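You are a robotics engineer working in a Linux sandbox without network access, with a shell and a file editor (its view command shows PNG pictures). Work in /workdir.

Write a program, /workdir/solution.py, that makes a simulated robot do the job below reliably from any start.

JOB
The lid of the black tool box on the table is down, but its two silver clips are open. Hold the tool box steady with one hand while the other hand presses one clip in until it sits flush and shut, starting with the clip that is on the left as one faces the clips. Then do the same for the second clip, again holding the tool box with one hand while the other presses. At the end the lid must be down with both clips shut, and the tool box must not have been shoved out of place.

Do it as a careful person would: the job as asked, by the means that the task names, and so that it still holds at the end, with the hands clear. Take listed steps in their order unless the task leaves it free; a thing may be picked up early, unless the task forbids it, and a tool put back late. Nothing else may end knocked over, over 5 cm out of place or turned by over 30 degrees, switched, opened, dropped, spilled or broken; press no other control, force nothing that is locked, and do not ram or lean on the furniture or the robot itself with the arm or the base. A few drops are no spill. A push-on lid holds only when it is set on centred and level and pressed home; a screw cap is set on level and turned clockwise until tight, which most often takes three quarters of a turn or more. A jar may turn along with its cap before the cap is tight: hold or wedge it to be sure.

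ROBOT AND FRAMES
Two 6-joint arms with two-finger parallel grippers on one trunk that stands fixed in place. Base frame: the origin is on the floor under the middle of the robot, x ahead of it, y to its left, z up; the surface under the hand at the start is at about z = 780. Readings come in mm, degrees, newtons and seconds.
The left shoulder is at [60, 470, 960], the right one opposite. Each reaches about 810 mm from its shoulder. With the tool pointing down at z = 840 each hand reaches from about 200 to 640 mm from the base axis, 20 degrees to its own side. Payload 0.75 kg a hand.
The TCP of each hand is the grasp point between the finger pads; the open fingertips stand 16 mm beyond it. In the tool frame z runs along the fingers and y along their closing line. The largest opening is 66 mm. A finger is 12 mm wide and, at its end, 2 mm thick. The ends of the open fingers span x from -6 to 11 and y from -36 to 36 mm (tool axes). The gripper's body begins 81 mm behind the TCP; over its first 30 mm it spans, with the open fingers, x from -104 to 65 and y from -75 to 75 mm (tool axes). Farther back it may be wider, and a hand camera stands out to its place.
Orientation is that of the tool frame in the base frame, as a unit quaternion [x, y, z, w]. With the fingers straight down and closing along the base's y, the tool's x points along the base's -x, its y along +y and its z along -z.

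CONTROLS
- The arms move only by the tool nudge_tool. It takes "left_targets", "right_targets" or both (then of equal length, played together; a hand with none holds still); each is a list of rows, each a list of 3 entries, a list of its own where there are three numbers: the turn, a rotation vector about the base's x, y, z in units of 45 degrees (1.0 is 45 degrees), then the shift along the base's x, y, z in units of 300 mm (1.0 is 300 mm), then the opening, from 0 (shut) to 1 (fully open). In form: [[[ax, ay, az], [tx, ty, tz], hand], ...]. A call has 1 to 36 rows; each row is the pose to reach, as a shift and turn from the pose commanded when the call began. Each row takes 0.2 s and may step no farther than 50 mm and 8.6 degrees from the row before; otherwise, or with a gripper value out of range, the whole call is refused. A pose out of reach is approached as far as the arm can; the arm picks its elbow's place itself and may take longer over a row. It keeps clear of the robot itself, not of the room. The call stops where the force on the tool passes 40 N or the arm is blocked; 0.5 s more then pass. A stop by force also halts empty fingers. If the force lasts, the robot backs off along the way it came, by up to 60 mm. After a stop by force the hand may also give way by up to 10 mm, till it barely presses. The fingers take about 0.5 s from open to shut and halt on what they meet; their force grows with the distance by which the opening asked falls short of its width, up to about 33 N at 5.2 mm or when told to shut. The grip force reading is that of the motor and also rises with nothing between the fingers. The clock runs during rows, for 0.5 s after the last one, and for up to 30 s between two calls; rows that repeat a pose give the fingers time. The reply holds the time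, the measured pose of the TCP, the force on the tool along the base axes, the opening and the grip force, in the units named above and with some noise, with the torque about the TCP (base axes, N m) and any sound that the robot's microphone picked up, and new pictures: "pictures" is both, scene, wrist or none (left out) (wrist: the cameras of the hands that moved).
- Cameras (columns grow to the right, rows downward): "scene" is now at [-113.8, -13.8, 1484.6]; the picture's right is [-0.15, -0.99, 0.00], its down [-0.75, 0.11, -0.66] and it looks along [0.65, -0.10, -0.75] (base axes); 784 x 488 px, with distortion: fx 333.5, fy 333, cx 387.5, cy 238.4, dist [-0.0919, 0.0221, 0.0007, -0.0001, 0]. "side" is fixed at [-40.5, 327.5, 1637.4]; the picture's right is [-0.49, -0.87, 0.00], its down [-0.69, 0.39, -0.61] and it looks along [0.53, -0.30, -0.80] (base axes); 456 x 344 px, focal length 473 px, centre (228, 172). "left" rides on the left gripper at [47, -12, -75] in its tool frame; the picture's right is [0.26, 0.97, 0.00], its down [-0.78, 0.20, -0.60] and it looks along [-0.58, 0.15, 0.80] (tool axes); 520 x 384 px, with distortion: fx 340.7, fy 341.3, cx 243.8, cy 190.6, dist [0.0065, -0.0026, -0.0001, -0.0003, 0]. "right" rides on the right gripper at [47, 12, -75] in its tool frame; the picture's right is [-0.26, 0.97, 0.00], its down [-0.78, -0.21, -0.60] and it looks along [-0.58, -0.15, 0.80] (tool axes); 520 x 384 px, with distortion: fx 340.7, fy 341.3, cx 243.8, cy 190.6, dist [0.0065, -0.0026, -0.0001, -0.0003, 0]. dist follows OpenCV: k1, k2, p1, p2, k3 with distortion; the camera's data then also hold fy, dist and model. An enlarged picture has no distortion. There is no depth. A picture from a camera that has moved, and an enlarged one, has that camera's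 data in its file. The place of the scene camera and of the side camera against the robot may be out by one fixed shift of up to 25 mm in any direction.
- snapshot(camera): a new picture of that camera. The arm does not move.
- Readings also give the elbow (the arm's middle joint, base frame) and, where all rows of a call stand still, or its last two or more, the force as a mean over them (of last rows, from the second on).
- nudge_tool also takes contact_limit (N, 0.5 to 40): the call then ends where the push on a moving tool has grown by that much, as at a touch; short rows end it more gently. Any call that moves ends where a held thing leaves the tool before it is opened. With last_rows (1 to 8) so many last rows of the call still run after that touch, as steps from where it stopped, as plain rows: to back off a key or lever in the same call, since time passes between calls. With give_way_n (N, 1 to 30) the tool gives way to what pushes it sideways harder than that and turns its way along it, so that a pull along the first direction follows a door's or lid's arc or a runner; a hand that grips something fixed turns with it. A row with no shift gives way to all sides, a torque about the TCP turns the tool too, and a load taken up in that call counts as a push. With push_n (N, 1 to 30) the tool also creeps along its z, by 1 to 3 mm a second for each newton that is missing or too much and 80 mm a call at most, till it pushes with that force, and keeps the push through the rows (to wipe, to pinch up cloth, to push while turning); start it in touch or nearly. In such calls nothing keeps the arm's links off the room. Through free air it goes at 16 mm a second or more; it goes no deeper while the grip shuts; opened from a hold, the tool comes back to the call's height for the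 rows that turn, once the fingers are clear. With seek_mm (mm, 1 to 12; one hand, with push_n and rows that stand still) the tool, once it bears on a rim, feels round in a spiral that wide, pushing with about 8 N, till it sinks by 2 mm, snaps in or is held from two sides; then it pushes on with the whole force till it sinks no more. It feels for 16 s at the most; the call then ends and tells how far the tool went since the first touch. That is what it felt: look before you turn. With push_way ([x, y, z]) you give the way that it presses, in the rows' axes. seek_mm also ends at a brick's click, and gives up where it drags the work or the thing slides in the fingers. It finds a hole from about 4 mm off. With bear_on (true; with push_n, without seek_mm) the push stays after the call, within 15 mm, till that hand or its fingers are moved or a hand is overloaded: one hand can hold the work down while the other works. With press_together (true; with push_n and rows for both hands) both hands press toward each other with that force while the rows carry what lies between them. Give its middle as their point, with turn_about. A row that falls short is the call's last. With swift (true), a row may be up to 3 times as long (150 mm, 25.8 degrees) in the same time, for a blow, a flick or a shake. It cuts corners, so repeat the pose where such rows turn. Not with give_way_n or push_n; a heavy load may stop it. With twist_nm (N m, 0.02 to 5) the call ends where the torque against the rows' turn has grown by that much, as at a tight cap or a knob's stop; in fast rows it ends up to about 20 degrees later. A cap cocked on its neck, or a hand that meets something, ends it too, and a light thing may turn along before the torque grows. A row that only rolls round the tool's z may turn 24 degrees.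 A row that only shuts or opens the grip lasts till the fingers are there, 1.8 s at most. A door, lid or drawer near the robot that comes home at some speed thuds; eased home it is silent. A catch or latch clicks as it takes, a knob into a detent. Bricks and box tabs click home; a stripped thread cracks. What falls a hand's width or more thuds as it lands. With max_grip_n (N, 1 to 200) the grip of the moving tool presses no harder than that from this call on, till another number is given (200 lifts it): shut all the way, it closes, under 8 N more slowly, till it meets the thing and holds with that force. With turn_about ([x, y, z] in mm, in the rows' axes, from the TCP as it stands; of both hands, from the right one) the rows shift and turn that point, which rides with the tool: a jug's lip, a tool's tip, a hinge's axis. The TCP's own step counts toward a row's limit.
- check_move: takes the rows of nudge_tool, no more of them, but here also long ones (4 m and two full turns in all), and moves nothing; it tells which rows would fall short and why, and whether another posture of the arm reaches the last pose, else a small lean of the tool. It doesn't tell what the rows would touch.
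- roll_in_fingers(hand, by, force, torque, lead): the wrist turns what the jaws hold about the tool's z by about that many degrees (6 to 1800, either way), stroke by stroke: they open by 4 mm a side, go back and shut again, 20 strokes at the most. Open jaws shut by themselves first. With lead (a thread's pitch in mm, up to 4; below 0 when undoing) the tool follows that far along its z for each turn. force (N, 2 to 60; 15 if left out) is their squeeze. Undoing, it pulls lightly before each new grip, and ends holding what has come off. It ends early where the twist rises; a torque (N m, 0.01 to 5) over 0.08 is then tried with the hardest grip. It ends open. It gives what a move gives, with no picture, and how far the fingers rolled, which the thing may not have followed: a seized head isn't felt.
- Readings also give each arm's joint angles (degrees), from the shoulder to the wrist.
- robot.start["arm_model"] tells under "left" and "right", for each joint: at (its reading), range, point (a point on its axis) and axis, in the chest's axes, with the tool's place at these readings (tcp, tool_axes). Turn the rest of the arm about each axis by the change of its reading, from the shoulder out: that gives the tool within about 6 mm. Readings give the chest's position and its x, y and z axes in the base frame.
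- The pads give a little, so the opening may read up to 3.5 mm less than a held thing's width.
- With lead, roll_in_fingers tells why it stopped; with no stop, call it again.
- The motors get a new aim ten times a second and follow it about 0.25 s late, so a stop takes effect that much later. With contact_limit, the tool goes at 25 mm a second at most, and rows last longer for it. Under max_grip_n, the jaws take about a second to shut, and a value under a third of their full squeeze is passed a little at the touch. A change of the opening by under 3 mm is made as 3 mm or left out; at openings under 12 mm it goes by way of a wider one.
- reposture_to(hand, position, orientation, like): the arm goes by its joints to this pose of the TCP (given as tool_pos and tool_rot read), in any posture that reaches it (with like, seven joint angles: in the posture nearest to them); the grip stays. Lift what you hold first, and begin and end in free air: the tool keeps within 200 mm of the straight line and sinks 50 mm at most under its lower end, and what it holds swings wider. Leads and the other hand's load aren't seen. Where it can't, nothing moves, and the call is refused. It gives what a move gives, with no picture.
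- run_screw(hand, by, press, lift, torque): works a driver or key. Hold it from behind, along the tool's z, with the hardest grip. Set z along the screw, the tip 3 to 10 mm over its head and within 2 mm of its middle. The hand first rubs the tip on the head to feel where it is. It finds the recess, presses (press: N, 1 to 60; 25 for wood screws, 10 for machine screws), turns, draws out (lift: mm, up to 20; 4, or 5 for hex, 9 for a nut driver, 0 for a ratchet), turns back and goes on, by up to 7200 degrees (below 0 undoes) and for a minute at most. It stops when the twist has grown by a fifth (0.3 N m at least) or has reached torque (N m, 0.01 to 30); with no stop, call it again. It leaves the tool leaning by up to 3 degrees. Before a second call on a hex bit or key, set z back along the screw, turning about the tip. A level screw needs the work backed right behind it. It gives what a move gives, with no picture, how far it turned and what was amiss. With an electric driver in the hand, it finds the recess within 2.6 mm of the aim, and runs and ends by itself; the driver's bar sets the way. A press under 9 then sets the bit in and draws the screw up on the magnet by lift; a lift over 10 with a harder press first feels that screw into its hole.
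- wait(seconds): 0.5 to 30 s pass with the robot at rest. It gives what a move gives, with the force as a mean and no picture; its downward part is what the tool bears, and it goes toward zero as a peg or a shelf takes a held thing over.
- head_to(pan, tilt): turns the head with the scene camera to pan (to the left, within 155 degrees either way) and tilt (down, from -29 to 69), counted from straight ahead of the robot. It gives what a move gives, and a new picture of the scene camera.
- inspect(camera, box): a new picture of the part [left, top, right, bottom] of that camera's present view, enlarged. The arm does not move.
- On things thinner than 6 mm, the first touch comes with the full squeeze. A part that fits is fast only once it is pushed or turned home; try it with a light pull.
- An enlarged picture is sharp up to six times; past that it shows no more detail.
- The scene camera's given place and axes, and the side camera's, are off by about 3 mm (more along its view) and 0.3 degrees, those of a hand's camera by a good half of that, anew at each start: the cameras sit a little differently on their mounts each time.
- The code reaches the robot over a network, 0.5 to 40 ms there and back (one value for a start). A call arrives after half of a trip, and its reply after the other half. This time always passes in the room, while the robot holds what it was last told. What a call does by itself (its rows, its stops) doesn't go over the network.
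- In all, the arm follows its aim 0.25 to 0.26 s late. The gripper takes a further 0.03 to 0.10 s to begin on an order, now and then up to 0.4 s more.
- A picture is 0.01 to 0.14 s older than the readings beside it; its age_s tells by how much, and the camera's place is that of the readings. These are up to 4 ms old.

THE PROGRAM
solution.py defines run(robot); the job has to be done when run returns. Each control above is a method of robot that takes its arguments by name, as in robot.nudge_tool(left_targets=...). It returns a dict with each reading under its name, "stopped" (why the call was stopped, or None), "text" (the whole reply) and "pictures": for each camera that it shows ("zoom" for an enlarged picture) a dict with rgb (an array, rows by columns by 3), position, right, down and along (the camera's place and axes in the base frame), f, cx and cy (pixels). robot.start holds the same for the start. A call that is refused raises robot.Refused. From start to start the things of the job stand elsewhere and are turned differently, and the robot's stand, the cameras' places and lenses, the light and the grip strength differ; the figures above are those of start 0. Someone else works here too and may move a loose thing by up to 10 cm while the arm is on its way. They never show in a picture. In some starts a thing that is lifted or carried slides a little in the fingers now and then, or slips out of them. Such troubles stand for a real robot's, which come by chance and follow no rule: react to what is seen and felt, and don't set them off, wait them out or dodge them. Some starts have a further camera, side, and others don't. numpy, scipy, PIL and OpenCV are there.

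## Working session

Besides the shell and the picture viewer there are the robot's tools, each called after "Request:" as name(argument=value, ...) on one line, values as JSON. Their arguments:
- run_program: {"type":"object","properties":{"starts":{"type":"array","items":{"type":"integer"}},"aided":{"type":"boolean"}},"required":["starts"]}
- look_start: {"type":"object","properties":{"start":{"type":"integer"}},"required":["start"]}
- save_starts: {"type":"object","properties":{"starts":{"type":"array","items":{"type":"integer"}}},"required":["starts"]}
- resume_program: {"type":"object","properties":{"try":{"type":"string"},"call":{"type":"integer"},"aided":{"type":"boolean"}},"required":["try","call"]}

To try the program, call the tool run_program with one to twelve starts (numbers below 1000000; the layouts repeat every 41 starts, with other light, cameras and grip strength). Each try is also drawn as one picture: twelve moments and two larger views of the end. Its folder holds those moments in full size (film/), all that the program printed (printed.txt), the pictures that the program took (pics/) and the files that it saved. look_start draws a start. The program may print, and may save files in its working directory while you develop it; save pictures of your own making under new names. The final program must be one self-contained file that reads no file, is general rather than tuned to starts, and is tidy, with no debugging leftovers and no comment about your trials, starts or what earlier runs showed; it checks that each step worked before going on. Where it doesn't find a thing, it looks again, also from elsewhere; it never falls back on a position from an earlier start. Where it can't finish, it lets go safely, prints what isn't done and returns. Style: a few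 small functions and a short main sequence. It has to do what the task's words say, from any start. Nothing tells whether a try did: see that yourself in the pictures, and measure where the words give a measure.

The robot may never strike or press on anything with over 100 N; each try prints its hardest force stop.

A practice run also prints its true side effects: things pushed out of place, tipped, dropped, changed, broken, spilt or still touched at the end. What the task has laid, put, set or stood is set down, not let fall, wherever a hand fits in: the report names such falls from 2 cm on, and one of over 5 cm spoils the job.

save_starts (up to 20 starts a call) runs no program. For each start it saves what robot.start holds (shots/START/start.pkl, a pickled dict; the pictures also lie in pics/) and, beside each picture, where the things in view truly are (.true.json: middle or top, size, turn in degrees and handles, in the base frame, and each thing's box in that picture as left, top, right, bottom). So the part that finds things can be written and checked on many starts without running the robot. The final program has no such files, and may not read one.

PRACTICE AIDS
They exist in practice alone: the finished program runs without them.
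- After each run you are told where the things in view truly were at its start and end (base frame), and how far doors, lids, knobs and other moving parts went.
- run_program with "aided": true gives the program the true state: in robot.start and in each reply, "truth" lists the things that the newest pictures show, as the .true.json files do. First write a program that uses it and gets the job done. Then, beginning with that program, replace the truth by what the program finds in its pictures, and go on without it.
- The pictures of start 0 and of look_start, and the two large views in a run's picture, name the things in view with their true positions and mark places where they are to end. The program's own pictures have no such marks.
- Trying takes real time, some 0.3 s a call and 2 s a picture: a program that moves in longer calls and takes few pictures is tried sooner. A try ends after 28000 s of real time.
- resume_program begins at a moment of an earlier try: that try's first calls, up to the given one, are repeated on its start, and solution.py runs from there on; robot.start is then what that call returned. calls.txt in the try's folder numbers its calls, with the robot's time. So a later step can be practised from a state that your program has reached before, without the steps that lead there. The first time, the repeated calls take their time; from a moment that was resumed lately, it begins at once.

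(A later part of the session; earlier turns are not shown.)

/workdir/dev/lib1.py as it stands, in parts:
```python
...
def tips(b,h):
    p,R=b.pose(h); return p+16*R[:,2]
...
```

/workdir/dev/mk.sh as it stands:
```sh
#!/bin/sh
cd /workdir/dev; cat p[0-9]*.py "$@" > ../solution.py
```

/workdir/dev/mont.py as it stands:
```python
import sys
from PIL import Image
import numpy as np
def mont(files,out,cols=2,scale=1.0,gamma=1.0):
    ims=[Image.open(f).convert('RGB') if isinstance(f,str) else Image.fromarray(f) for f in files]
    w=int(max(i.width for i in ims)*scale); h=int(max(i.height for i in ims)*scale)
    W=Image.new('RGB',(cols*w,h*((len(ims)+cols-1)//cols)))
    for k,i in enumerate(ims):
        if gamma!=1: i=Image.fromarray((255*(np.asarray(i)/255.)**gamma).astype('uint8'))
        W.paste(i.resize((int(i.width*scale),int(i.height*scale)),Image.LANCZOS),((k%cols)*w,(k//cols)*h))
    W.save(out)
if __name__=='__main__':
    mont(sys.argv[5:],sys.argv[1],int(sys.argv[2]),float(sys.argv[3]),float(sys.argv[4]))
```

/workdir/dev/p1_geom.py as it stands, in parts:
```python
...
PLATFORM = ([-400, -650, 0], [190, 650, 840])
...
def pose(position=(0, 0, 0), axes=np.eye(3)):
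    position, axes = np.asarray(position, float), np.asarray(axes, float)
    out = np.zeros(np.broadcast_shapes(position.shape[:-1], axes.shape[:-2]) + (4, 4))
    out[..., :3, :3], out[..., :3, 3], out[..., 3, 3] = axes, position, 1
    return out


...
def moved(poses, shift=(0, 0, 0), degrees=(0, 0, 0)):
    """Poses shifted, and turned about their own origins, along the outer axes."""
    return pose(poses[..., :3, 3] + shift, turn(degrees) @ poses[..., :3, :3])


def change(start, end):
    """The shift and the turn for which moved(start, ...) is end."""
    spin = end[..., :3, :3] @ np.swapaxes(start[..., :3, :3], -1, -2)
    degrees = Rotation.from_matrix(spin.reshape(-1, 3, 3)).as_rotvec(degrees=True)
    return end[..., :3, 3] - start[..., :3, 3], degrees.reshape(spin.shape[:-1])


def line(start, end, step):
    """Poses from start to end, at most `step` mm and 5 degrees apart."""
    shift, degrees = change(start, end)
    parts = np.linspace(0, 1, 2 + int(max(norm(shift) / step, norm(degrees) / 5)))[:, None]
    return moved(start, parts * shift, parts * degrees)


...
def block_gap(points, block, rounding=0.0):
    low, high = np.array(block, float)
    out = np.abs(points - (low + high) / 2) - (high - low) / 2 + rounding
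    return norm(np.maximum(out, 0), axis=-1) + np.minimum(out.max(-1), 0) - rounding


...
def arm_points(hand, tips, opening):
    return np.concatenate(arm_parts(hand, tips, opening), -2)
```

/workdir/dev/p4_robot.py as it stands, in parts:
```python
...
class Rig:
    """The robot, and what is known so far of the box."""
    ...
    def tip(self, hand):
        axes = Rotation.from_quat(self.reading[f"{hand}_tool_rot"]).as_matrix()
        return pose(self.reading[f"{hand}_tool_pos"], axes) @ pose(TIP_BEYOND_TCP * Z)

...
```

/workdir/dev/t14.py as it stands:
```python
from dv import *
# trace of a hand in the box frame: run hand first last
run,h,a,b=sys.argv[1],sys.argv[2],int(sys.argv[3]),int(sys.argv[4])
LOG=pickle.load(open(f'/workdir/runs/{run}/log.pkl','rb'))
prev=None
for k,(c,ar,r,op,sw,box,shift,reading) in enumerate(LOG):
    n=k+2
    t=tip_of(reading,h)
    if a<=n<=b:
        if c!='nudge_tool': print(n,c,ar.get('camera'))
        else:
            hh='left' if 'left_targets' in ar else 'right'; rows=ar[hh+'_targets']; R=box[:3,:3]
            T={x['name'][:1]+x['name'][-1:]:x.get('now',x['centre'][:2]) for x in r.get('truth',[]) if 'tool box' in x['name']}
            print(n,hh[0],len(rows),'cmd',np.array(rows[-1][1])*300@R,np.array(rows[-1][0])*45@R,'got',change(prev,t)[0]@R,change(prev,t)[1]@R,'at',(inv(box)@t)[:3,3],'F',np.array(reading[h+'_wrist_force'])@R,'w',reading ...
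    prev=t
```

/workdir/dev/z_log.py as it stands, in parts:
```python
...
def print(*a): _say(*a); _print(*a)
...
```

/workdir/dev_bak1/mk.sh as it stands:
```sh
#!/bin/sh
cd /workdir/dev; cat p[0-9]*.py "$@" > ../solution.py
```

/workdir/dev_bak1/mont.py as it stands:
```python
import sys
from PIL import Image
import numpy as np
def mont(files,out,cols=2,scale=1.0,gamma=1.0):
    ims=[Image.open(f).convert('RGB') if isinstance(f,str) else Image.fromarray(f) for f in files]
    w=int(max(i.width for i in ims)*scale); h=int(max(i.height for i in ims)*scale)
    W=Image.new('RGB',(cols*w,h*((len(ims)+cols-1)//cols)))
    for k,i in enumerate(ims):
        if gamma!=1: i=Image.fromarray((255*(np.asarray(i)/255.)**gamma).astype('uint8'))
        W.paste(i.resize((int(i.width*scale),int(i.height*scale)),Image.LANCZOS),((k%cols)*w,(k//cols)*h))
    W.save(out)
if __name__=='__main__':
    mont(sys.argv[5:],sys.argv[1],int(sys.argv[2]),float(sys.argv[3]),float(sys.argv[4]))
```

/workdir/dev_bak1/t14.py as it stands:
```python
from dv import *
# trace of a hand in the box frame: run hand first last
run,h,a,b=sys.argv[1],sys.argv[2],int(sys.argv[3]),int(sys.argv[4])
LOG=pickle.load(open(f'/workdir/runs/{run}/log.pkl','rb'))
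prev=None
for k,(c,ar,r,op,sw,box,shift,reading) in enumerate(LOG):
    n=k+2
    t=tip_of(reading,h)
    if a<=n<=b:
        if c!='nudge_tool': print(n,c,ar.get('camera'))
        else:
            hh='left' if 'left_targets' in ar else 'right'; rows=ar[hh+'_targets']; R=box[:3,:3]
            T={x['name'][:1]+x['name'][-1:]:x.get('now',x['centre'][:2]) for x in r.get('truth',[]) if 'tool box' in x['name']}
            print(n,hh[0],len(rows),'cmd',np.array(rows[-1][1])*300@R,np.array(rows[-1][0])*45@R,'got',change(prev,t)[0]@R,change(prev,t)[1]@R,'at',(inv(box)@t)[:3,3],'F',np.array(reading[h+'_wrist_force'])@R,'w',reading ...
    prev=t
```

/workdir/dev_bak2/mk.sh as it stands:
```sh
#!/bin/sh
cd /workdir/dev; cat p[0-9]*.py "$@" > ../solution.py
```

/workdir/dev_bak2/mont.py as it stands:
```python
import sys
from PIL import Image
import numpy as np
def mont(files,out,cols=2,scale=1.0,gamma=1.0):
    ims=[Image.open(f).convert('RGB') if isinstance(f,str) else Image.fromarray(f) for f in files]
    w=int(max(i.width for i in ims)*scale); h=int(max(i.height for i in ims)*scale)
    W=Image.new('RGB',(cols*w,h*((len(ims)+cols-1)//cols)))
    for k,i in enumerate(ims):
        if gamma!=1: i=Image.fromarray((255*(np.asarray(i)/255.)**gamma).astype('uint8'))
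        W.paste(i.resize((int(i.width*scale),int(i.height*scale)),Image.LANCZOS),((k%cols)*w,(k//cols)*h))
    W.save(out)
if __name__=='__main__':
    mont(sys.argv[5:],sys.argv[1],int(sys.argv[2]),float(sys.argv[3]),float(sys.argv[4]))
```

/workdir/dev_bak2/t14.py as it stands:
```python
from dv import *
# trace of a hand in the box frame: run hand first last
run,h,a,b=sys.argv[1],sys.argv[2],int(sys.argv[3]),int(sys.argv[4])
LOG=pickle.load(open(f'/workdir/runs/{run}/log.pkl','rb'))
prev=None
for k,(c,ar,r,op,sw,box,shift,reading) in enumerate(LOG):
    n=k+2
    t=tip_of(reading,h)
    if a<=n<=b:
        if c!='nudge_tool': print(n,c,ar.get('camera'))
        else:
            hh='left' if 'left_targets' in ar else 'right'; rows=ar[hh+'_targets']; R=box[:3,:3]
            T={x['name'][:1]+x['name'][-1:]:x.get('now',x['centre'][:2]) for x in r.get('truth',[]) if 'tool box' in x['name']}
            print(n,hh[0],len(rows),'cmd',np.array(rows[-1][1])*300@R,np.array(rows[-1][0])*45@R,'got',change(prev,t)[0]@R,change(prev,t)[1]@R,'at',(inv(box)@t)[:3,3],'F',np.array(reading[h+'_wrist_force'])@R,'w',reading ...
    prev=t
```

View /workdir/runs/020_start21/film.png

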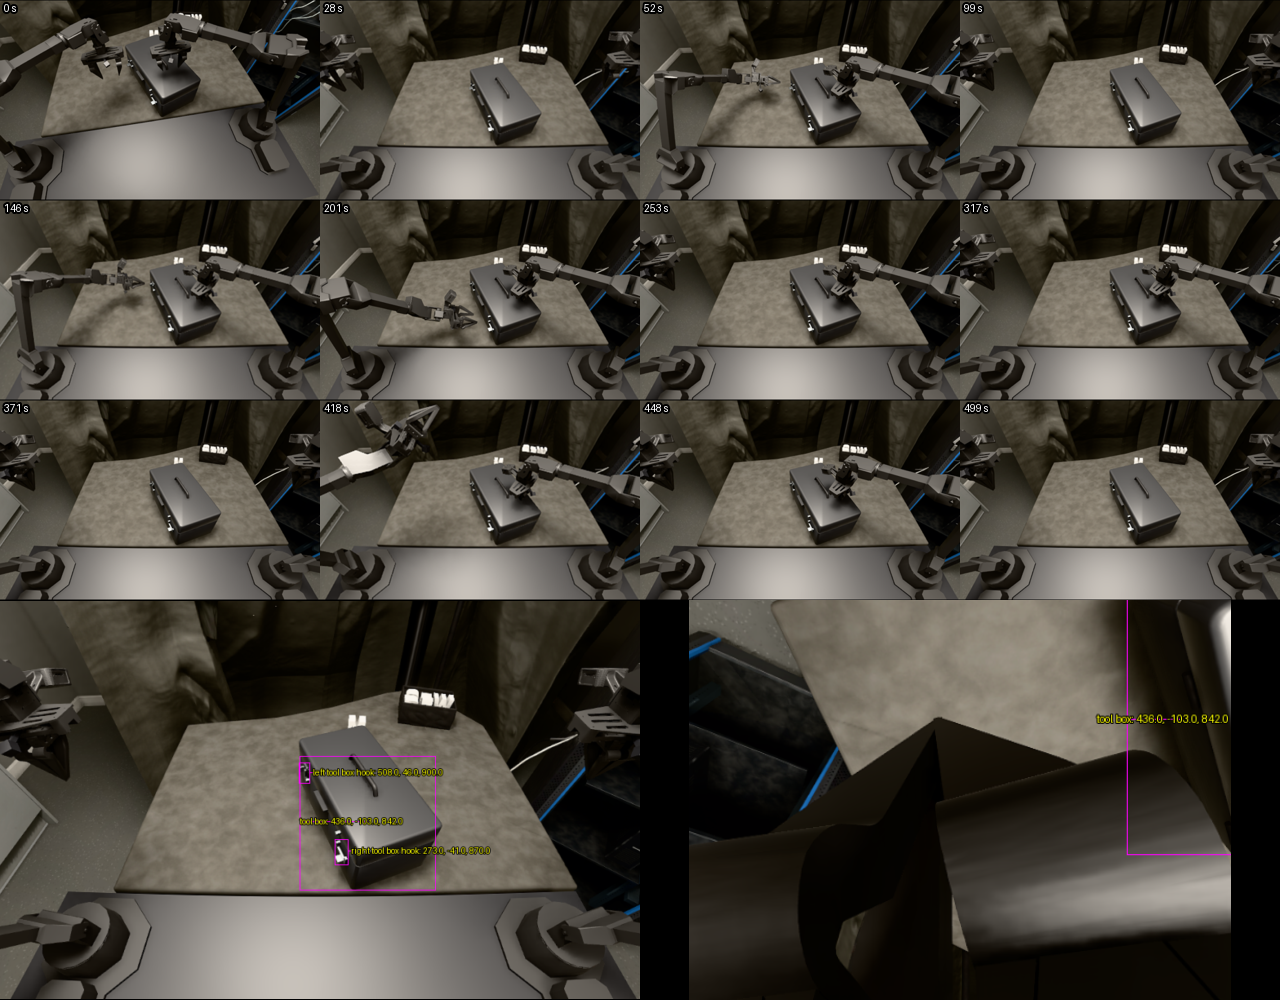

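```bash
cd /workdir/dev; python t14.py 020_start21 left 112 126 | cut -c1-200; cat t30.py; python t30.py 020_start21 left 114 124; cat t8.py
```

```text
112 l 23 cmd [  13.7  173.3 -207.6] [ 9.  -0.6 13.4] got [  13.2  173.7 -209.7] [ 9.1 -1.  13.1] at [ 122.4 -170.8  118.1] F [  0.6 -12.8   4.6] w 65.9  [0.3, 90.0]
113 snapshot scene
114 snapshot left
115 l 3 cmd [0. 0. 0.] [0. 0. 0.] got [-0.7  1.8 -0.4] [ 0.1 -0.1  0.3] at [ 121.6 -169.1  117.7] F [ 1.5 -4.5  4.8] w 0.0  [0.4, 90.0]
116 l 8 cmd [ 56.4  20.8 -72.9] [-2.6  4.6 -5.8] got [ 53.   16.1 -67. ] [-2.6  4.3 -5.6] at [ 174.6 -152.9   50.8] F [  0.3 -13.1   6.3] w 0.0  [0.4, 90.0]
117 l 1 cmd [ 4.2  3.8 -6.9] [ 0.   0.3 -0.2] got [-0.   0.2  0.1] [0. 0. 0.] at [ 174.5 -152.7   50.9] F [ -0.  -12.    6.3] w 0.0  [0.4, 90.0]
118 l 1 cmd [ 4.2  3.6 -7. ] [ 0.   0.3 -0.2] got [0.1 0.2 0.1] [0. 0. 0.] at [ 174.6 -152.5   51. ] F [ -0.5 -11.3   7.2] w 0.0  [0.4, 90.0]
119 l 1 cmd [ 4.2  3.4 -7.1] [ 0.   0.3 -0.2] got [-0.1 -0.1 -0.1] [0. 0. 0.] at [ 174.5 -152.6   50.9] F [ -0.2 -10.9   5.3] w 0.0  [0.4, 90.0]
120 l 1 cmd [ 4.3  3.5 -7. ] [ 0.   0.3 -0.2] got [-0.   0.2  0.1] [0. 0. 0.] at [ 174.5 -152.3   51. ] F [-0.5 -9.3  6.5] w 0.0  [0.4, 90.0]
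121 l 2 cmd [  4.3  11.3 -15.1] [ 0.   0.3 -0.2] got [0.  0.1 0. ] [0.1 0.1 0. ] at [ 174.5 -152.2   51. ] F [  0.4 -10.4   6.4] w 0.0  [0.4, 90.0]
122 l 2 cmd [  4.3  11.2 -15.1] [-0.1  0.2 -0.2] got [-0.   0.1  0.1] [ 0.  -0.1 -0.1] at [ 174.5 -152.1   51.1] F [ 0.2 -8.6  6.8] w 0.0  [0.4, 90.0]
123 l 2 cmd [  4.3  11.1 -15.2] [-0.1  0.3 -0.1] got [0.2 0.2 0.1] [-0.1  0.1  0. ] at [ 174.6 -151.9   51.2] F [ 0.3 -7.8  5.7] w 0.0  [0.4, 90.0]
124 l 5 cmd [-17.  -38.4  33.2] [1.3 0.3 0.3] got [-16.1 -35.9  20.3] [0.2 0.1 0.4] at [ 158.5 -187.8   71.5] F [-1.3 12.4 -9. ] w 0.0  [0.4, 90.0]
125 l 24 cmd [ -80.1 -120.2  315.7] [32.2 -7.9 -4.2] got [ -83.2 -113.7  328.2] [32.7 -9.1 -3.3] at [  75.4 -301.5  399.7] F [ 0.4  2.6 -9.4] w 0.0  [0.4, 90.0]
126 l 24 cmd [-141.5 -238.   -80.3] [-93.3  -9.7  54.6] got [-148.1 -254.1  -95.1] [-93.8  -9.   51.7] at [ -72.8 -555.5  304.6] F [ -1.4   0.6 -10.6] w 0.0  [0.4, 90.0]
from dv import *
run,h,a,b=sys.argv[1],sys.argv[2],int(sys.argv[3]),int(sys.argv[4])
LOG=pickle.load(open(f'/workdir/runs/{run}/log.pkl','rb'))
for k,(c,ar,r,op,sw,box,shift,reading) in enumerate(LOG):
    n=k+2
    if a<=n<=b:
        q,re=inverse(h,tip_of(reading,h)); print(n,c[:5],q,round(re),np.array(reading[h+'_joint angles']),'F',np.array(reading[h+'_wrist_force']),reading['time_s'])
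114 snaps [ -53.5   27.6  117.4 -126.5   40.2  129.8] 315 [  53.5   16.4    0.   128.6  126.4   40.1 -129.8] F [-5.  11.8  4.6] 200.8
115 nudge [ -53.5   27.9  117.1 -126.9   40.1  130. ] 316 [  53.6   16.6    0.   128.3  126.9   40.  -129.9] F [-3.   3.7  4.8] 207.1
116 nudge [ -61.9   39.2  113.1 -136.3   39.8  142.4] 334 [  61.9   28.     0.   124.4  136.2   39.8 -142.3] F [-4.8 12.2  6.3] 209.2
117 nudge [ -61.9   39.2  113.1 -136.3   39.8  142.3] 334 [  61.9   28.     0.   124.3  136.2   39.8 -142.3] F [-4.1 11.3  6.3] 209.9
118 nudge [ -61.9   39.2  113.  -136.3   39.8  142.3] 334 [  61.9   28.     0.   124.3  136.2   39.8 -142.3] F [-3.4 10.8  7.2] 210.6
119 nudge [ -61.9   39.3  113.  -136.2   39.8  142.3] 334 [  61.9   28.     0.   124.2  136.2   39.8 -142.3] F [-3.6 10.3  5.3] 211.4
120 nudge [ -61.9   39.3  113.  -136.2   39.8  142.3] 334 [  61.9   28.     0.   124.2  136.2   39.8 -142.3] F [-2.7  8.9  6.5] 212.1
121 nudge [ -61.9   39.3  113.  -136.4   39.8  142.5] 334 [  61.9   28.     0.   124.2  136.2   39.7 -142.3] F [-3.9  9.6  6.4] 212.8
122 nudge [ -61.8   39.3  112.9 -136.1   40.   142.2] 335 [  61.9   28.1    0.   124.2  136.2   39.7 -142.3] F [-3.1  8.   6.8] 213.5
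123 nudge [ -61.9   39.3  112.9 -136.1   39.8  142.2] 335 [  61.9   28.1    0.   124.1  136.2   39.7 -142.3] F [-2.9  7.2  5.7] 214.2
124 nudge [ -58.1   32.3  120.6 -132.7   41.5  141.7] 300 [  58.2   21.     0.   131.9  132.9   41.4 -141.8] F [  5.5 -11.2  -9. ] 215.8
from dv import *
def views(run,cams=('left','right')):
    LOG=pickle.load(open(f'/workdir/runs/{run}/log.pkl','rb'))
    for k,(c,a,r,op,sw,box,shift,reading) in enumerate(LOG):
        if c=='snapshot' and a['camera'] in cams:
            class Fake:
                class Refused(Exception): pass
                start=reading
            h=a['camera']; f=Fake(); f.snapshot=lambda **k:r; rig=Rig(f); rig.box=box; rig.opening=op; rig.swings=sw; rig.scene_shift=shift
            yield rig,h,rig.view(h),r
if __name__=='__main__':
    ims=[]
    for spec in sys.argv[1:]:
        run,*idx=spec.split(':')
        for k,(rig,h,v,r) in enumerate(views(run)):
            if idx and str(k) not in idx: continue
            try: seen=rig.fit_by_hand(h,v,*((lid_alone,20) if v.eye(rig.box)[2]>330 and abs(v.eye(rig.box)[1])<260 else (whole_box(4,rig.swings),)))[0]
            except Trouble: seen=None
            ims.append(show(v,seen,rig.swings,5,edges=False,extra=rig.box))
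    mont(ims,'../pics/m.png',3)
```

```bash
cd /workdir/dev; cat > x2.py <<'E'

def run(robot):
    np.set_printoptions(precision=1,suppress=True,linewidth=170)
    rig=Rig(robot); t=rig.tip('left'); print(t)
    def chk(tips):
        tcps=tips@pose(-16*Z); s,w=change(tcps[0],tcps[1:])
        r=robot.check_move(left_targets=[[(a/45).tolist(),(b/300).tolist(),0.] for b,a in zip(s,w)])
        return r
    r=chk(line(t,moved(t,-40*Z),5)); print({k:v for k,v in r.items() if k!='pictures'})
    for d in (-X,Y,-Y,X):
        print(d,chk(line(t,moved(t,60*d),5))['text'][:300])
    for dx in (10,20,40,60):
        a=moved(t,dx*X); print(dx,chk(np.r_[[t],line(a,moved(a,-60*Z),5)])['text'][:300])
E
./mk.sh x2.py
```

```text
(no output)
```

Request:
resume_program(try="020_start21", call=115)

```text
start 21: the program ran to its end; ended at 207 s after 9 calls; force stops 1, the hardest at 40 N; side effects: tool box lid is still touched; picture: runs/021_start21/film.png
truly, at the start (base frame, mm): tool box middle [435.0, -105.0, 842.0], turned -160.0 degrees; left tool box hook middle [520.0, 48.0, 870.0], turned to 90.0 degrees (shut 0.0, open 90.0); right tool box hook middle [272.0, -42.0, 870.0], turned to 90.0 degrees (shut 0.0, open 90.0); tool box lid middle [433.0, -100.0, 946.0], turned to -0.0 degrees (shut 0.0, open 105.0)
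truly, at the end (base frame, mm): tool box middle [435.0, -104.0, 842.0], turned -160.0 degrees; left tool box hook middle [507.0, 45.0, 900.0], turned to 0.4 degrees (shut 0.0, open 90.0); right tool box hook middle [272.0, -42.0, 870.0], turned to 90.0 degrees (shut 0.0, open 90.0); tool box lid middle [433.0, -99.0, 946.0], turned to -0.0 degrees (shut 0.0, open 105.0)
truly, parts that move: left tool box hook turns from 0 (shut) to 90 (open) degrees: 90 at the start, -0 to 90 on the way, 0.4 at the end; right tool box hook turns from 0 (shut) to 90 (open) degrees: 90 at the start, 90 to 90 on the way, 90 at the end; tool box lid turns from 0 (shut) to 105 (open) degrees: -0 at the start, -0 to -0 on the way, -0 at the end
[[ -0.4   0.9   0.  254.7]
 [  0.4   0.2  -0.9  19.2]
 [ -0.9  -0.3  -0.4 897.5]
 [  0.    0.    0.    1. ]]
{'stopped': None, 'text': 'every row is in reach', 'every row is in reach': ''}
[-1. -0. -0.] every row is in reach
[0. 1. 0.] every row is in reach
[-0. -1. -0.] every row is in reach
[1. 0. 0.] every row is in reach
10 every row is in reach
20 every row is in reach
40 every row is in reach
60 every row is in reach
```

```bash
cd /workdir/dev; cat > x2.py <<'E'

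def run(robot):
    np.set_printoptions(precision=2,suppress=True,linewidth=170)
    rig=Rig(robot); t=rig.tip('left'); print(t)
    def chk(tips):
        tcps=tips@pose(-16*Z); s,w=change(tcps[0],tcps[1:])
        return robot.check_move(left_targets=[[(a/45).tolist(),(b/300).tolist(),0.] for b,a in zip(s,w)])['text']
    print(chk(line(t,moved(t,-40*Z),5))[:700])
    for x in (160,200,220,240,260,300,350,450):
        a=pose((x,-20,900),t[:3,:3]); print(x,chk(np.r_[[t],[moved(a,-5*k*Z) for k in range(30)]])[:260])
E
./mk.sh x2.py
```

```text
(no output)
```

Request:
resume_program(try="020_start21", call=116)

```text
start 21: the program ran to its end; ended at 209 s after 9 calls; force stops 0; side effects: tool box lid is still touched; picture: runs/022_start21/film.png
truly, at the start (base frame, mm): tool box middle [435.0, -105.0, 842.0], turned -160.0 degrees; left tool box hook middle [520.0, 48.0, 870.0], turned to 90.0 degrees (shut 0.0, open 90.0); right tool box hook middle [272.0, -42.0, 870.0], turned to 90.0 degrees (shut 0.0, open 90.0); tool box lid middle [433.0, -100.0, 946.0], turned to -0.0 degrees (shut 0.0, open 105.0)
truly, at the end (base frame, mm): tool box middle [435.0, -104.0, 842.0], turned -160.0 degrees; left tool box hook middle [507.0, 45.0, 900.0], turned to 0.4 degrees (shut 0.0, open 90.0); right tool box hook middle [272.0, -42.0, 870.0], turned to 90.0 degrees (shut 0.0, open 90.0); tool box lid middle [433.0, -99.0, 946.0], turned to -0.0 degrees (shut 0.0, open 105.0)
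truly, parts that move: left tool box hook turns from 0 (shut) to 90 (open) degrees: 90 at the start, 0.4 to 90 on the way, 0.4 at the end; right tool box hook turns from 0 (shut) to 90 (open) degrees: 90 at the start, 90 to 90 on the way, 90 at the end; tool box lid turns from 0 (shut) to 105 (open) degrees: -0 at the start, -0 to -0 on the way, -0 at the end
[[ -0.27   0.96  -0.03 210.54]
 [  0.46   0.1   -0.88 -14.15]
 [ -0.85  -0.25  -0.47 830.55]
 [  0.     0.     0.     1.  ]]
left hand would fall short: row 1, 2, 3, 4, 5, 6, 7, 8, 9 (row 1: the arm would meet the robot's body; short by 4.0 mm and 0.0 degrees; no clear posture reaches the last pose from here; it does with the tool turned by [7.0, 6.0, -12.0] degrees about the base axes)
160 left hand would fall short: row 14, 15, 16, 17, 18, 19, 20, 21, 22, 23, 24, 25, 26, 27, 28, 29, 30 (row 14: the arm would meet the robot's body; short by 6.0 mm and 0.0 degrees; no clear posture reaches the last pose from here)
200 left hand would fall short: row 14, 15, 16, 17, 18, 19, 20, 21, 22, 23, 24, 25, 26, 27, 28, 29, 30 (row 14: the arm would meet the robot's body; short by 4.0 mm and 0.0 degrees; no clear posture reaches the last pose from here)
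220 left hand would fall short: row 23, 24, 25, 26, 27, 28, 29, 30 (row 23: the arm would meet the robot's body; short by 4.0 mm and 0.0 degrees; no clear posture reaches the last pose from here; it does with the tool turned by [-8.0, 13.0, -26.0] degrees about th
240 left hand would fall short: row 24, 25, 26, 27, 28, 29, 30 (row 24: the arm would meet the robot's body; short by 4.0 mm and 0.0 degrees; no clear posture reaches the last pose from here; it does with the tool turned by [-4.0, 7.0, -13.0] degrees about the bas
260 every row is in reach
300 every row is in reach
350 every row is in reach
450 every row is in reach
```

```bash
cd /workdir/dev; cat > t35.py <<'E'
from dv import *
import re
S=[];H=[]
for f in sorted(glob.glob('/workdir/runs/0[12][5670]_*/full.txt')):
    if '/010' in f or '/015' in f: continue
    L=open(f).read().split('\n'); corr=np.zeros(2); n=0; res=None; hs={}
    for i,l in enumerate(L):
        m=[float(x) for x in re.findall(r'-?\d+\.?\d*',l)]
        if l.startswith('fit_by'):
            n+=1
            if n<=2: corr+=m[2:4]; sh=l.split()[2]
            elif res is not None and L[i+1].startswith('read_s'): hs.setdefault(l.split()[2],[]).append(np.r_[np.array(m[2:4])+res,m[4]])
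        if l.startswith('locate') and n==2 and res is None and len(m)>7:
            yaw=np.radians(m[7]); res=np.array(m[1:3])-(np.array(m[5:7])-3.4*np.array([-np.sin(yaw),np.cos(yaw)])); S.append(np.r_[corr,res])
    print(f.split('/')[3],sh[0],'before',(res-corr).round(),'after',res.round(),{k[0]:np.median(v,0).round().tolist() for k,v in hs.items()})
    H+=[np.median(v,0) for v in hs.values()]
S=np.array(S);H=np.array(H)
for g in(0,.5,.7,.85,1): print(g,np.sqrt(((S[:,2:]-(1-g)*S[:,:2])**2).sum(1).mean()))
print(H.mean(0),H.std(0),np.sort(norm(H,axis=1))[-6:])
E
python t35.py
```

```text
016_start11 l before [13.  2.] after [ -3. -12.] {'r': [15.0, 0.0, 6.0], 'l': [8.0, -7.0, 6.0]}
016_start15 r before [  7. -10.] after [ 3. -4.] {'l': [-0.0, 3.0, 0.0], 'r': [3.0, 21.0, 11.0]}
016_start18 l before [-10. -10.] after [-6.  2.] {'l': [1.0, 6.0, -3.0], 'r': [3.0, -16.0, -11.0]}
016_start20 l before [  6. -14.] after [-11.  -2.] {'l': [-5.0, 3.0, -3.0], 'r': [-5.0, 10.0, -5.0]}
016_start22 r before [ -1. -19.] after [ 7. -2.] {'l': [-6.0, -8.0, -7.0], 'r': [11.0, 7.0, 8.0]}
016_start23 r before [17.  6.] after [-1. -6.] {'l': [5.0, -5.0, 4.0]}
016_start27 r before [  6. -14.] after [-5.  1.] {'r': [-3.0, -2.0, -5.0], 'l': [-2.0, -6.0, -7.0]}
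016_start29 l before [-5. 19.] after [7. 1.] {'l': [4.0, 4.0, 1.0], 'r': [-6.0, 16.0, 3.0]}
016_start6 r before [20. -8.] after [ 0. -2.] {'r': [8.0, 0.0, 2.0]}
016_start7 r before [-8. -2.] after [-1. -7.] {'r': [-1.0, 3.0, 4.0]}
017_start1 l before [-11.  11.] after [-19.  17.] {'r': [-14.0, 1.0, -4.0]}
017_start13 r before [  8. -18.] after [1. 8.] {'l': [-9.0, -4.0, -7.0]}
017_start14 l before [15. -3.] after [-1. -2.] {'r': [5.0, -2.0, 1.0], 'l': [4.0, -7.0, -4.0]}
017_start17 r before [-12.  -4.] after [2. 9.] {'l': [5.0, -1.0, 3.0]}
017_start19 r before [  8. -10.] after [1. 3.] {'l': [8.0, 3.0, -6.0], 'r': [1.0, 1.0, -4.0]}
017_start23 r before [17.  6.] after [-1. -6.] {'l': [8.0, -3.0, 5.0]}
017_start24 r before [-12.  -6.] after [-7. -1.] {'r': [7.0, -5.0, 5.0]}
017_start26 l before [-9.  8.] after [-31.  14.] {'r': [-6.0, 5.0, 1.0]}
017_start28 r before [  9. -15.] after [ 6. -1.] {'l': [-2.0, -3.0, -2.0]}
017_start30 l before [  7. -12.] after [3. 1.] {'l': [-13.0, -6.0, -9.0]}
017_start4 l before [-10.  12.] after [-4. 14.] {'l': [-13.0, -13.0, -5.0], 'r': [12.0, -23.0, -1.0]}
017_start9 r before [-4. 14.] after [-3. -3.] {'r': [4.0, -2.0, 4.0], 'l': [12.0, -1.0, 8.0]}
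020_start16 l before [-14.   2.] after [1. 7.] {'r': [1.0, -0.0, -4.0]}
020_start2 r before [11.  4.] after [  1. -10.] {'l': [0.0, -2.0, 1.0]}
020_start21 r before [ -2. -16.] after [-7.  3.] {'l': [-40.0, -5.0, -18.0]}
020_start25 l before [-4.  5.] after [-8.  5.] {'r': [-4.0, 14.0, 6.0]}
020_start41 l before [ 12. -14.] after [-0.  1.] {'l': [-12.0, -4.0, -10.0]}
020_start44 r before [15. -4.] after [-5. -3.] {'r': [-3.0, 0.0, -2.0], 'l': [4.0, 2.0, 8.0]}
020_start46 r before [-9. 15.] after [ 0. -8.] {'l': [-5.0, -2.0, 2.0]}
020_start49 l before [10. -2.] after [1. 3.] {'r': [-8.0, 5.0, -15.0], 'l': [2.0, -2.0, 2.0]}
020_start51 l before [-20. -11.] after [ 1. -0.] {'r': [-11.0, 4.0, -6.0]}
020_start64 r before [  9. -13.] after [ 2. -1.] {'l': [5.0, -2.0, 4.0]}
020_start65 r before [ -7. -15.] after [-8. -2.] {'r': [7.0, -3.0, 5.0]}
020_start67 l before [-17.  -4.] after [-30.  12.] {'r': [-5.0, 7.0, 0.0]}
0 15.61042416654267
0.5 10.598728645201648
0.7 10.117173325321446
0.85 10.527925045291926
1 11.532512448081325
[-0.6 -0.4 -0.8] [9.2 7.4 6.2] [17.6 19.3 19.8 23.9 26.1 44.3]
```

```bash
cd /workdir/dev; python t8.py 020_start67:0 017_start26:0 017_start1:0 017_start4:0 020_start21:4 020_start21:5
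```

```text
(no output)
```

View /workdir/pics/m.png

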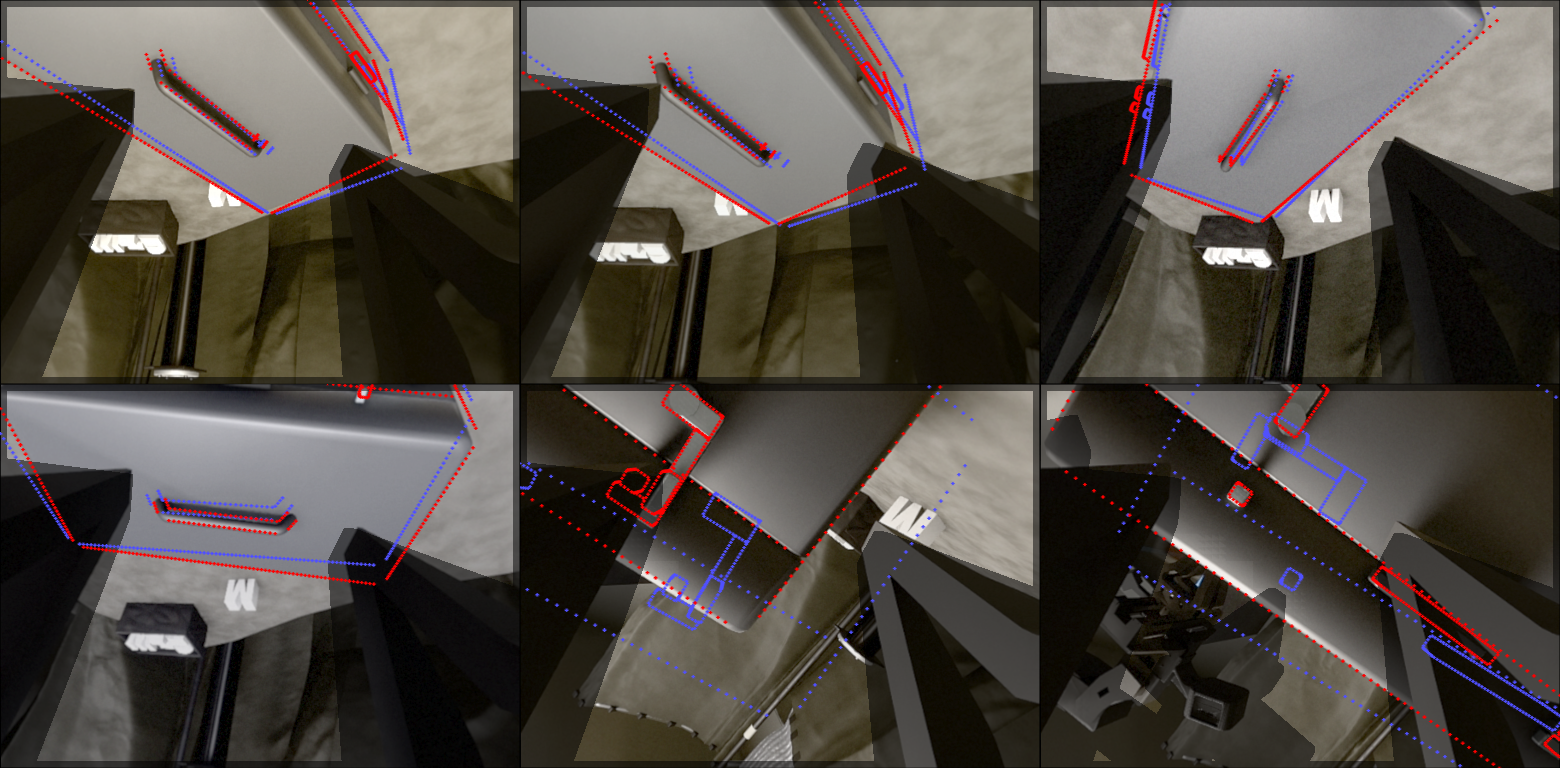

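```bash
cd /workdir/dev; python t14.py 020_start64 left 86 93 | cut -c1-170;  python t14.py 020_start25 right 44 53 | cut -c1-170; cat > t36.py <<'E'
from dv import *
R=Rotation.from_matrix(np.array([[-0.27,0.96,-0.03],[0.46,0.1,-0.88],[-0.85,-0.25,-0.47]])).as_matrix()
for P in (PLATFORM,([-400,-650,0],[200,650,832]),([-400,-650,0],[205,650,835])):
    print([round(float(block_gap(arm_points('left',pose((x,-20,z),R),0),P).min()),1) for x,z in ((160,839),(200,839),(220,794),(240,789),(260,755),(210.5,830.5))])
E
python t36.py
```

```text
86 l 1 cmd [0.4 0.5 2.6] [-0.   0.2 -0.1] got [-0.   0.5  4.3] [ 0.1  0.2 -0.2] at [-164.9 -118.7   83.5] F [-27.4   3.   -9.6] w 0.0  [37.7, 90.0]
87 l 1 cmd [ 1.  -0.   8.6] [-0.1  0.   0.1] got [1.  0.8 8.8] [ 0.   0.2 -0. ] at [-163.9 -117.8   92.3] F [-28.5   3.1  -9. ] w 0.0  [28.1, 90.0]
88 l 1 cmd [ 1.5 -0.8  9.4] [-0.1 -0.2  0.2] got [ 1.   0.  10.9] [-0.4  0.1  0. ] at [-162.9 -117.8  103.3] F [-33.7   4.4  -8.7] w 0.0  [12.8, 90.0]
89 l 1 cmd [ 0.7 -4.2  6.1] [ 0.3 -0.3  0.4] got [ 2.  -0.3  5.3] [ 0.3 -0.8  0.1] at [-161.  -118.1  108.5] F [-27.    4.8  -8.1] w 0.0  [4.9, 90.0]
90 l 1 cmd [ 3.8 -0.6  7.3] [0.  0.5 0.1] got [ 2.9 -1.2  9.2] [-0.1  0.5  0.3] at [-158.1 -119.2  117.8] F [-35.    5.1  -5.5] w 0.0  [-0.0, 90.0]
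91 l 1 cmd [ 3.   0.5 -1.9] [ 0.1  0.  -0.2] got [ 1.9 -1.3  1. ] [ 0.1  0.5 -0.2] at [-156.2 -120.5  118.7] F [-35.8   4.1  -5.4] w 0.0  [-0.0, 90.0]
92 l 10 cmd [0. 0. 0.] [0. 0. 0.] got [ 3.8 -4.6  1.8] [0.1 0.3 0.7] at [-152.4 -125.1  120.5] F [-6.2  1.6  0.8] w 0.0 P7 [0.0, 90.0]
93 l 24 cmd [235.1  33.  490.6] [ 4.3 55.9 -3.9] got [214.9  42.9 501.4] [ 3.8 55.4 -4.6] at [ 62.5 -82.2 621.9] F [-15.7   3.9  10.7] w 0.0  [0.0, 90.0]
44 r 2 cmd [ 2.8  4.4 12.9] [ 0.9 -0.7 -0.2] got [-0.3  1.  10. ] [ 0.1 -0.5 -0. ] at [-157.1 -106.1  107.3] F [ 0.1 -1.7 -9.4] w 0.0  [15.4, 90.0]
45 r 1 cmd [ 6.6 -0.9  4.9] [ 0.1  0.1 -0.4] got [ 1.5 -0.1  3.1] [-0.1  0.1  0.1] at [-155.6 -106.1  110.4] F [-1.6 -0.5 -9.6] w 0.0  [10.8, 90.0]
46 r 1 cmd [ 5.9 -0.3  8.4] [ 0.1  0.1 -0.2] got [6.  0.1 8.6] [ 0.3 -0.1 -0.2] at [-149.6 -106.   119. ] F [ -2.8  -3.  -10.8] w 0.0  [-0.0, 90.0]
47 r 1 cmd [ 5.  -0.4  6.2] [-0.2  0.1  0. ] got [-0.3 -0.7 -0.3] [-0.9  0.2  0.7] at [-149.8 -106.7  118.6] F [ -6.1  -4.5 -12.6] w 0.0  [-0.0, 90.0]
48 r 1 cmd [5.1 0.2 6.3] [ 0.8 -0.1 -0.7] got [ 0.3 -0.1  0.8] [0.  0.1 0.1] at [-149.5 -106.8  119.5] F [ -7.9  -6.2 -13.4] w 0.0  [-0.0, 90.0]
49 r 2 cmd [ 3.  -3.3  0.7] [-0.   0.2 -0.8] got [ 0.5 -0.1  1. ] [-0.   0.3 -0.3] at [-149.  -106.9  120.5] F [ -0.9   9.3 -15.7] w 0.0  [-0.0, 90.0]
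50 r 1 cmd [-10.8  -7.4   0. ] [ 0.  -0.   0.3] got [ 6.7 -3.9 20.9] [ 2.3 -0.8 -1.9] at [-142.3 -110.8  141.4] F [ 8.3 16.9 -7.5] w 0.0  [0.0, 90.0]
51 r 4 cmd [-15.1  -5.8 -40. ] [-4.1  1.7  1.9] got [-12.8  -5.9 -18. ] [-1.9  0.6  1.4] at [-155.2 -116.7  123.4] F [0.4 2.6 5.8] w 0.0  [0.0, 90.0]
52 r 3 cmd [  3.4 -19.3  18.9] [ 1.9 -0.9 -0.3] got [ -0.2 -18.8  -2. ] [-0.3 -0.   0.3] at [-155.4 -135.5  121.4] F [ 6.2 15.1 -8.1] w 0.0  [0.0, 90.0]
53 r 5 cmd [ 23.3 -27.9 -40.6] [-1.5 -2.1 -2. ] got [ 25.3 -28.  -19.9] [ 0.7 -2.9 -2. ] at [-130.1 -163.5  101.5] F [1.9 4.2 5.6] w 0.0  [0.0, 90.0]
[-23.9, -12.9, -18.0, -17.7, -7.7, -15.7]
[-16.0, -10.5, -16.2, -15.0, -17.7, -13.4]
[-19.0, -13.5, -21.2, -18.0, -22.7, -16.4]
```

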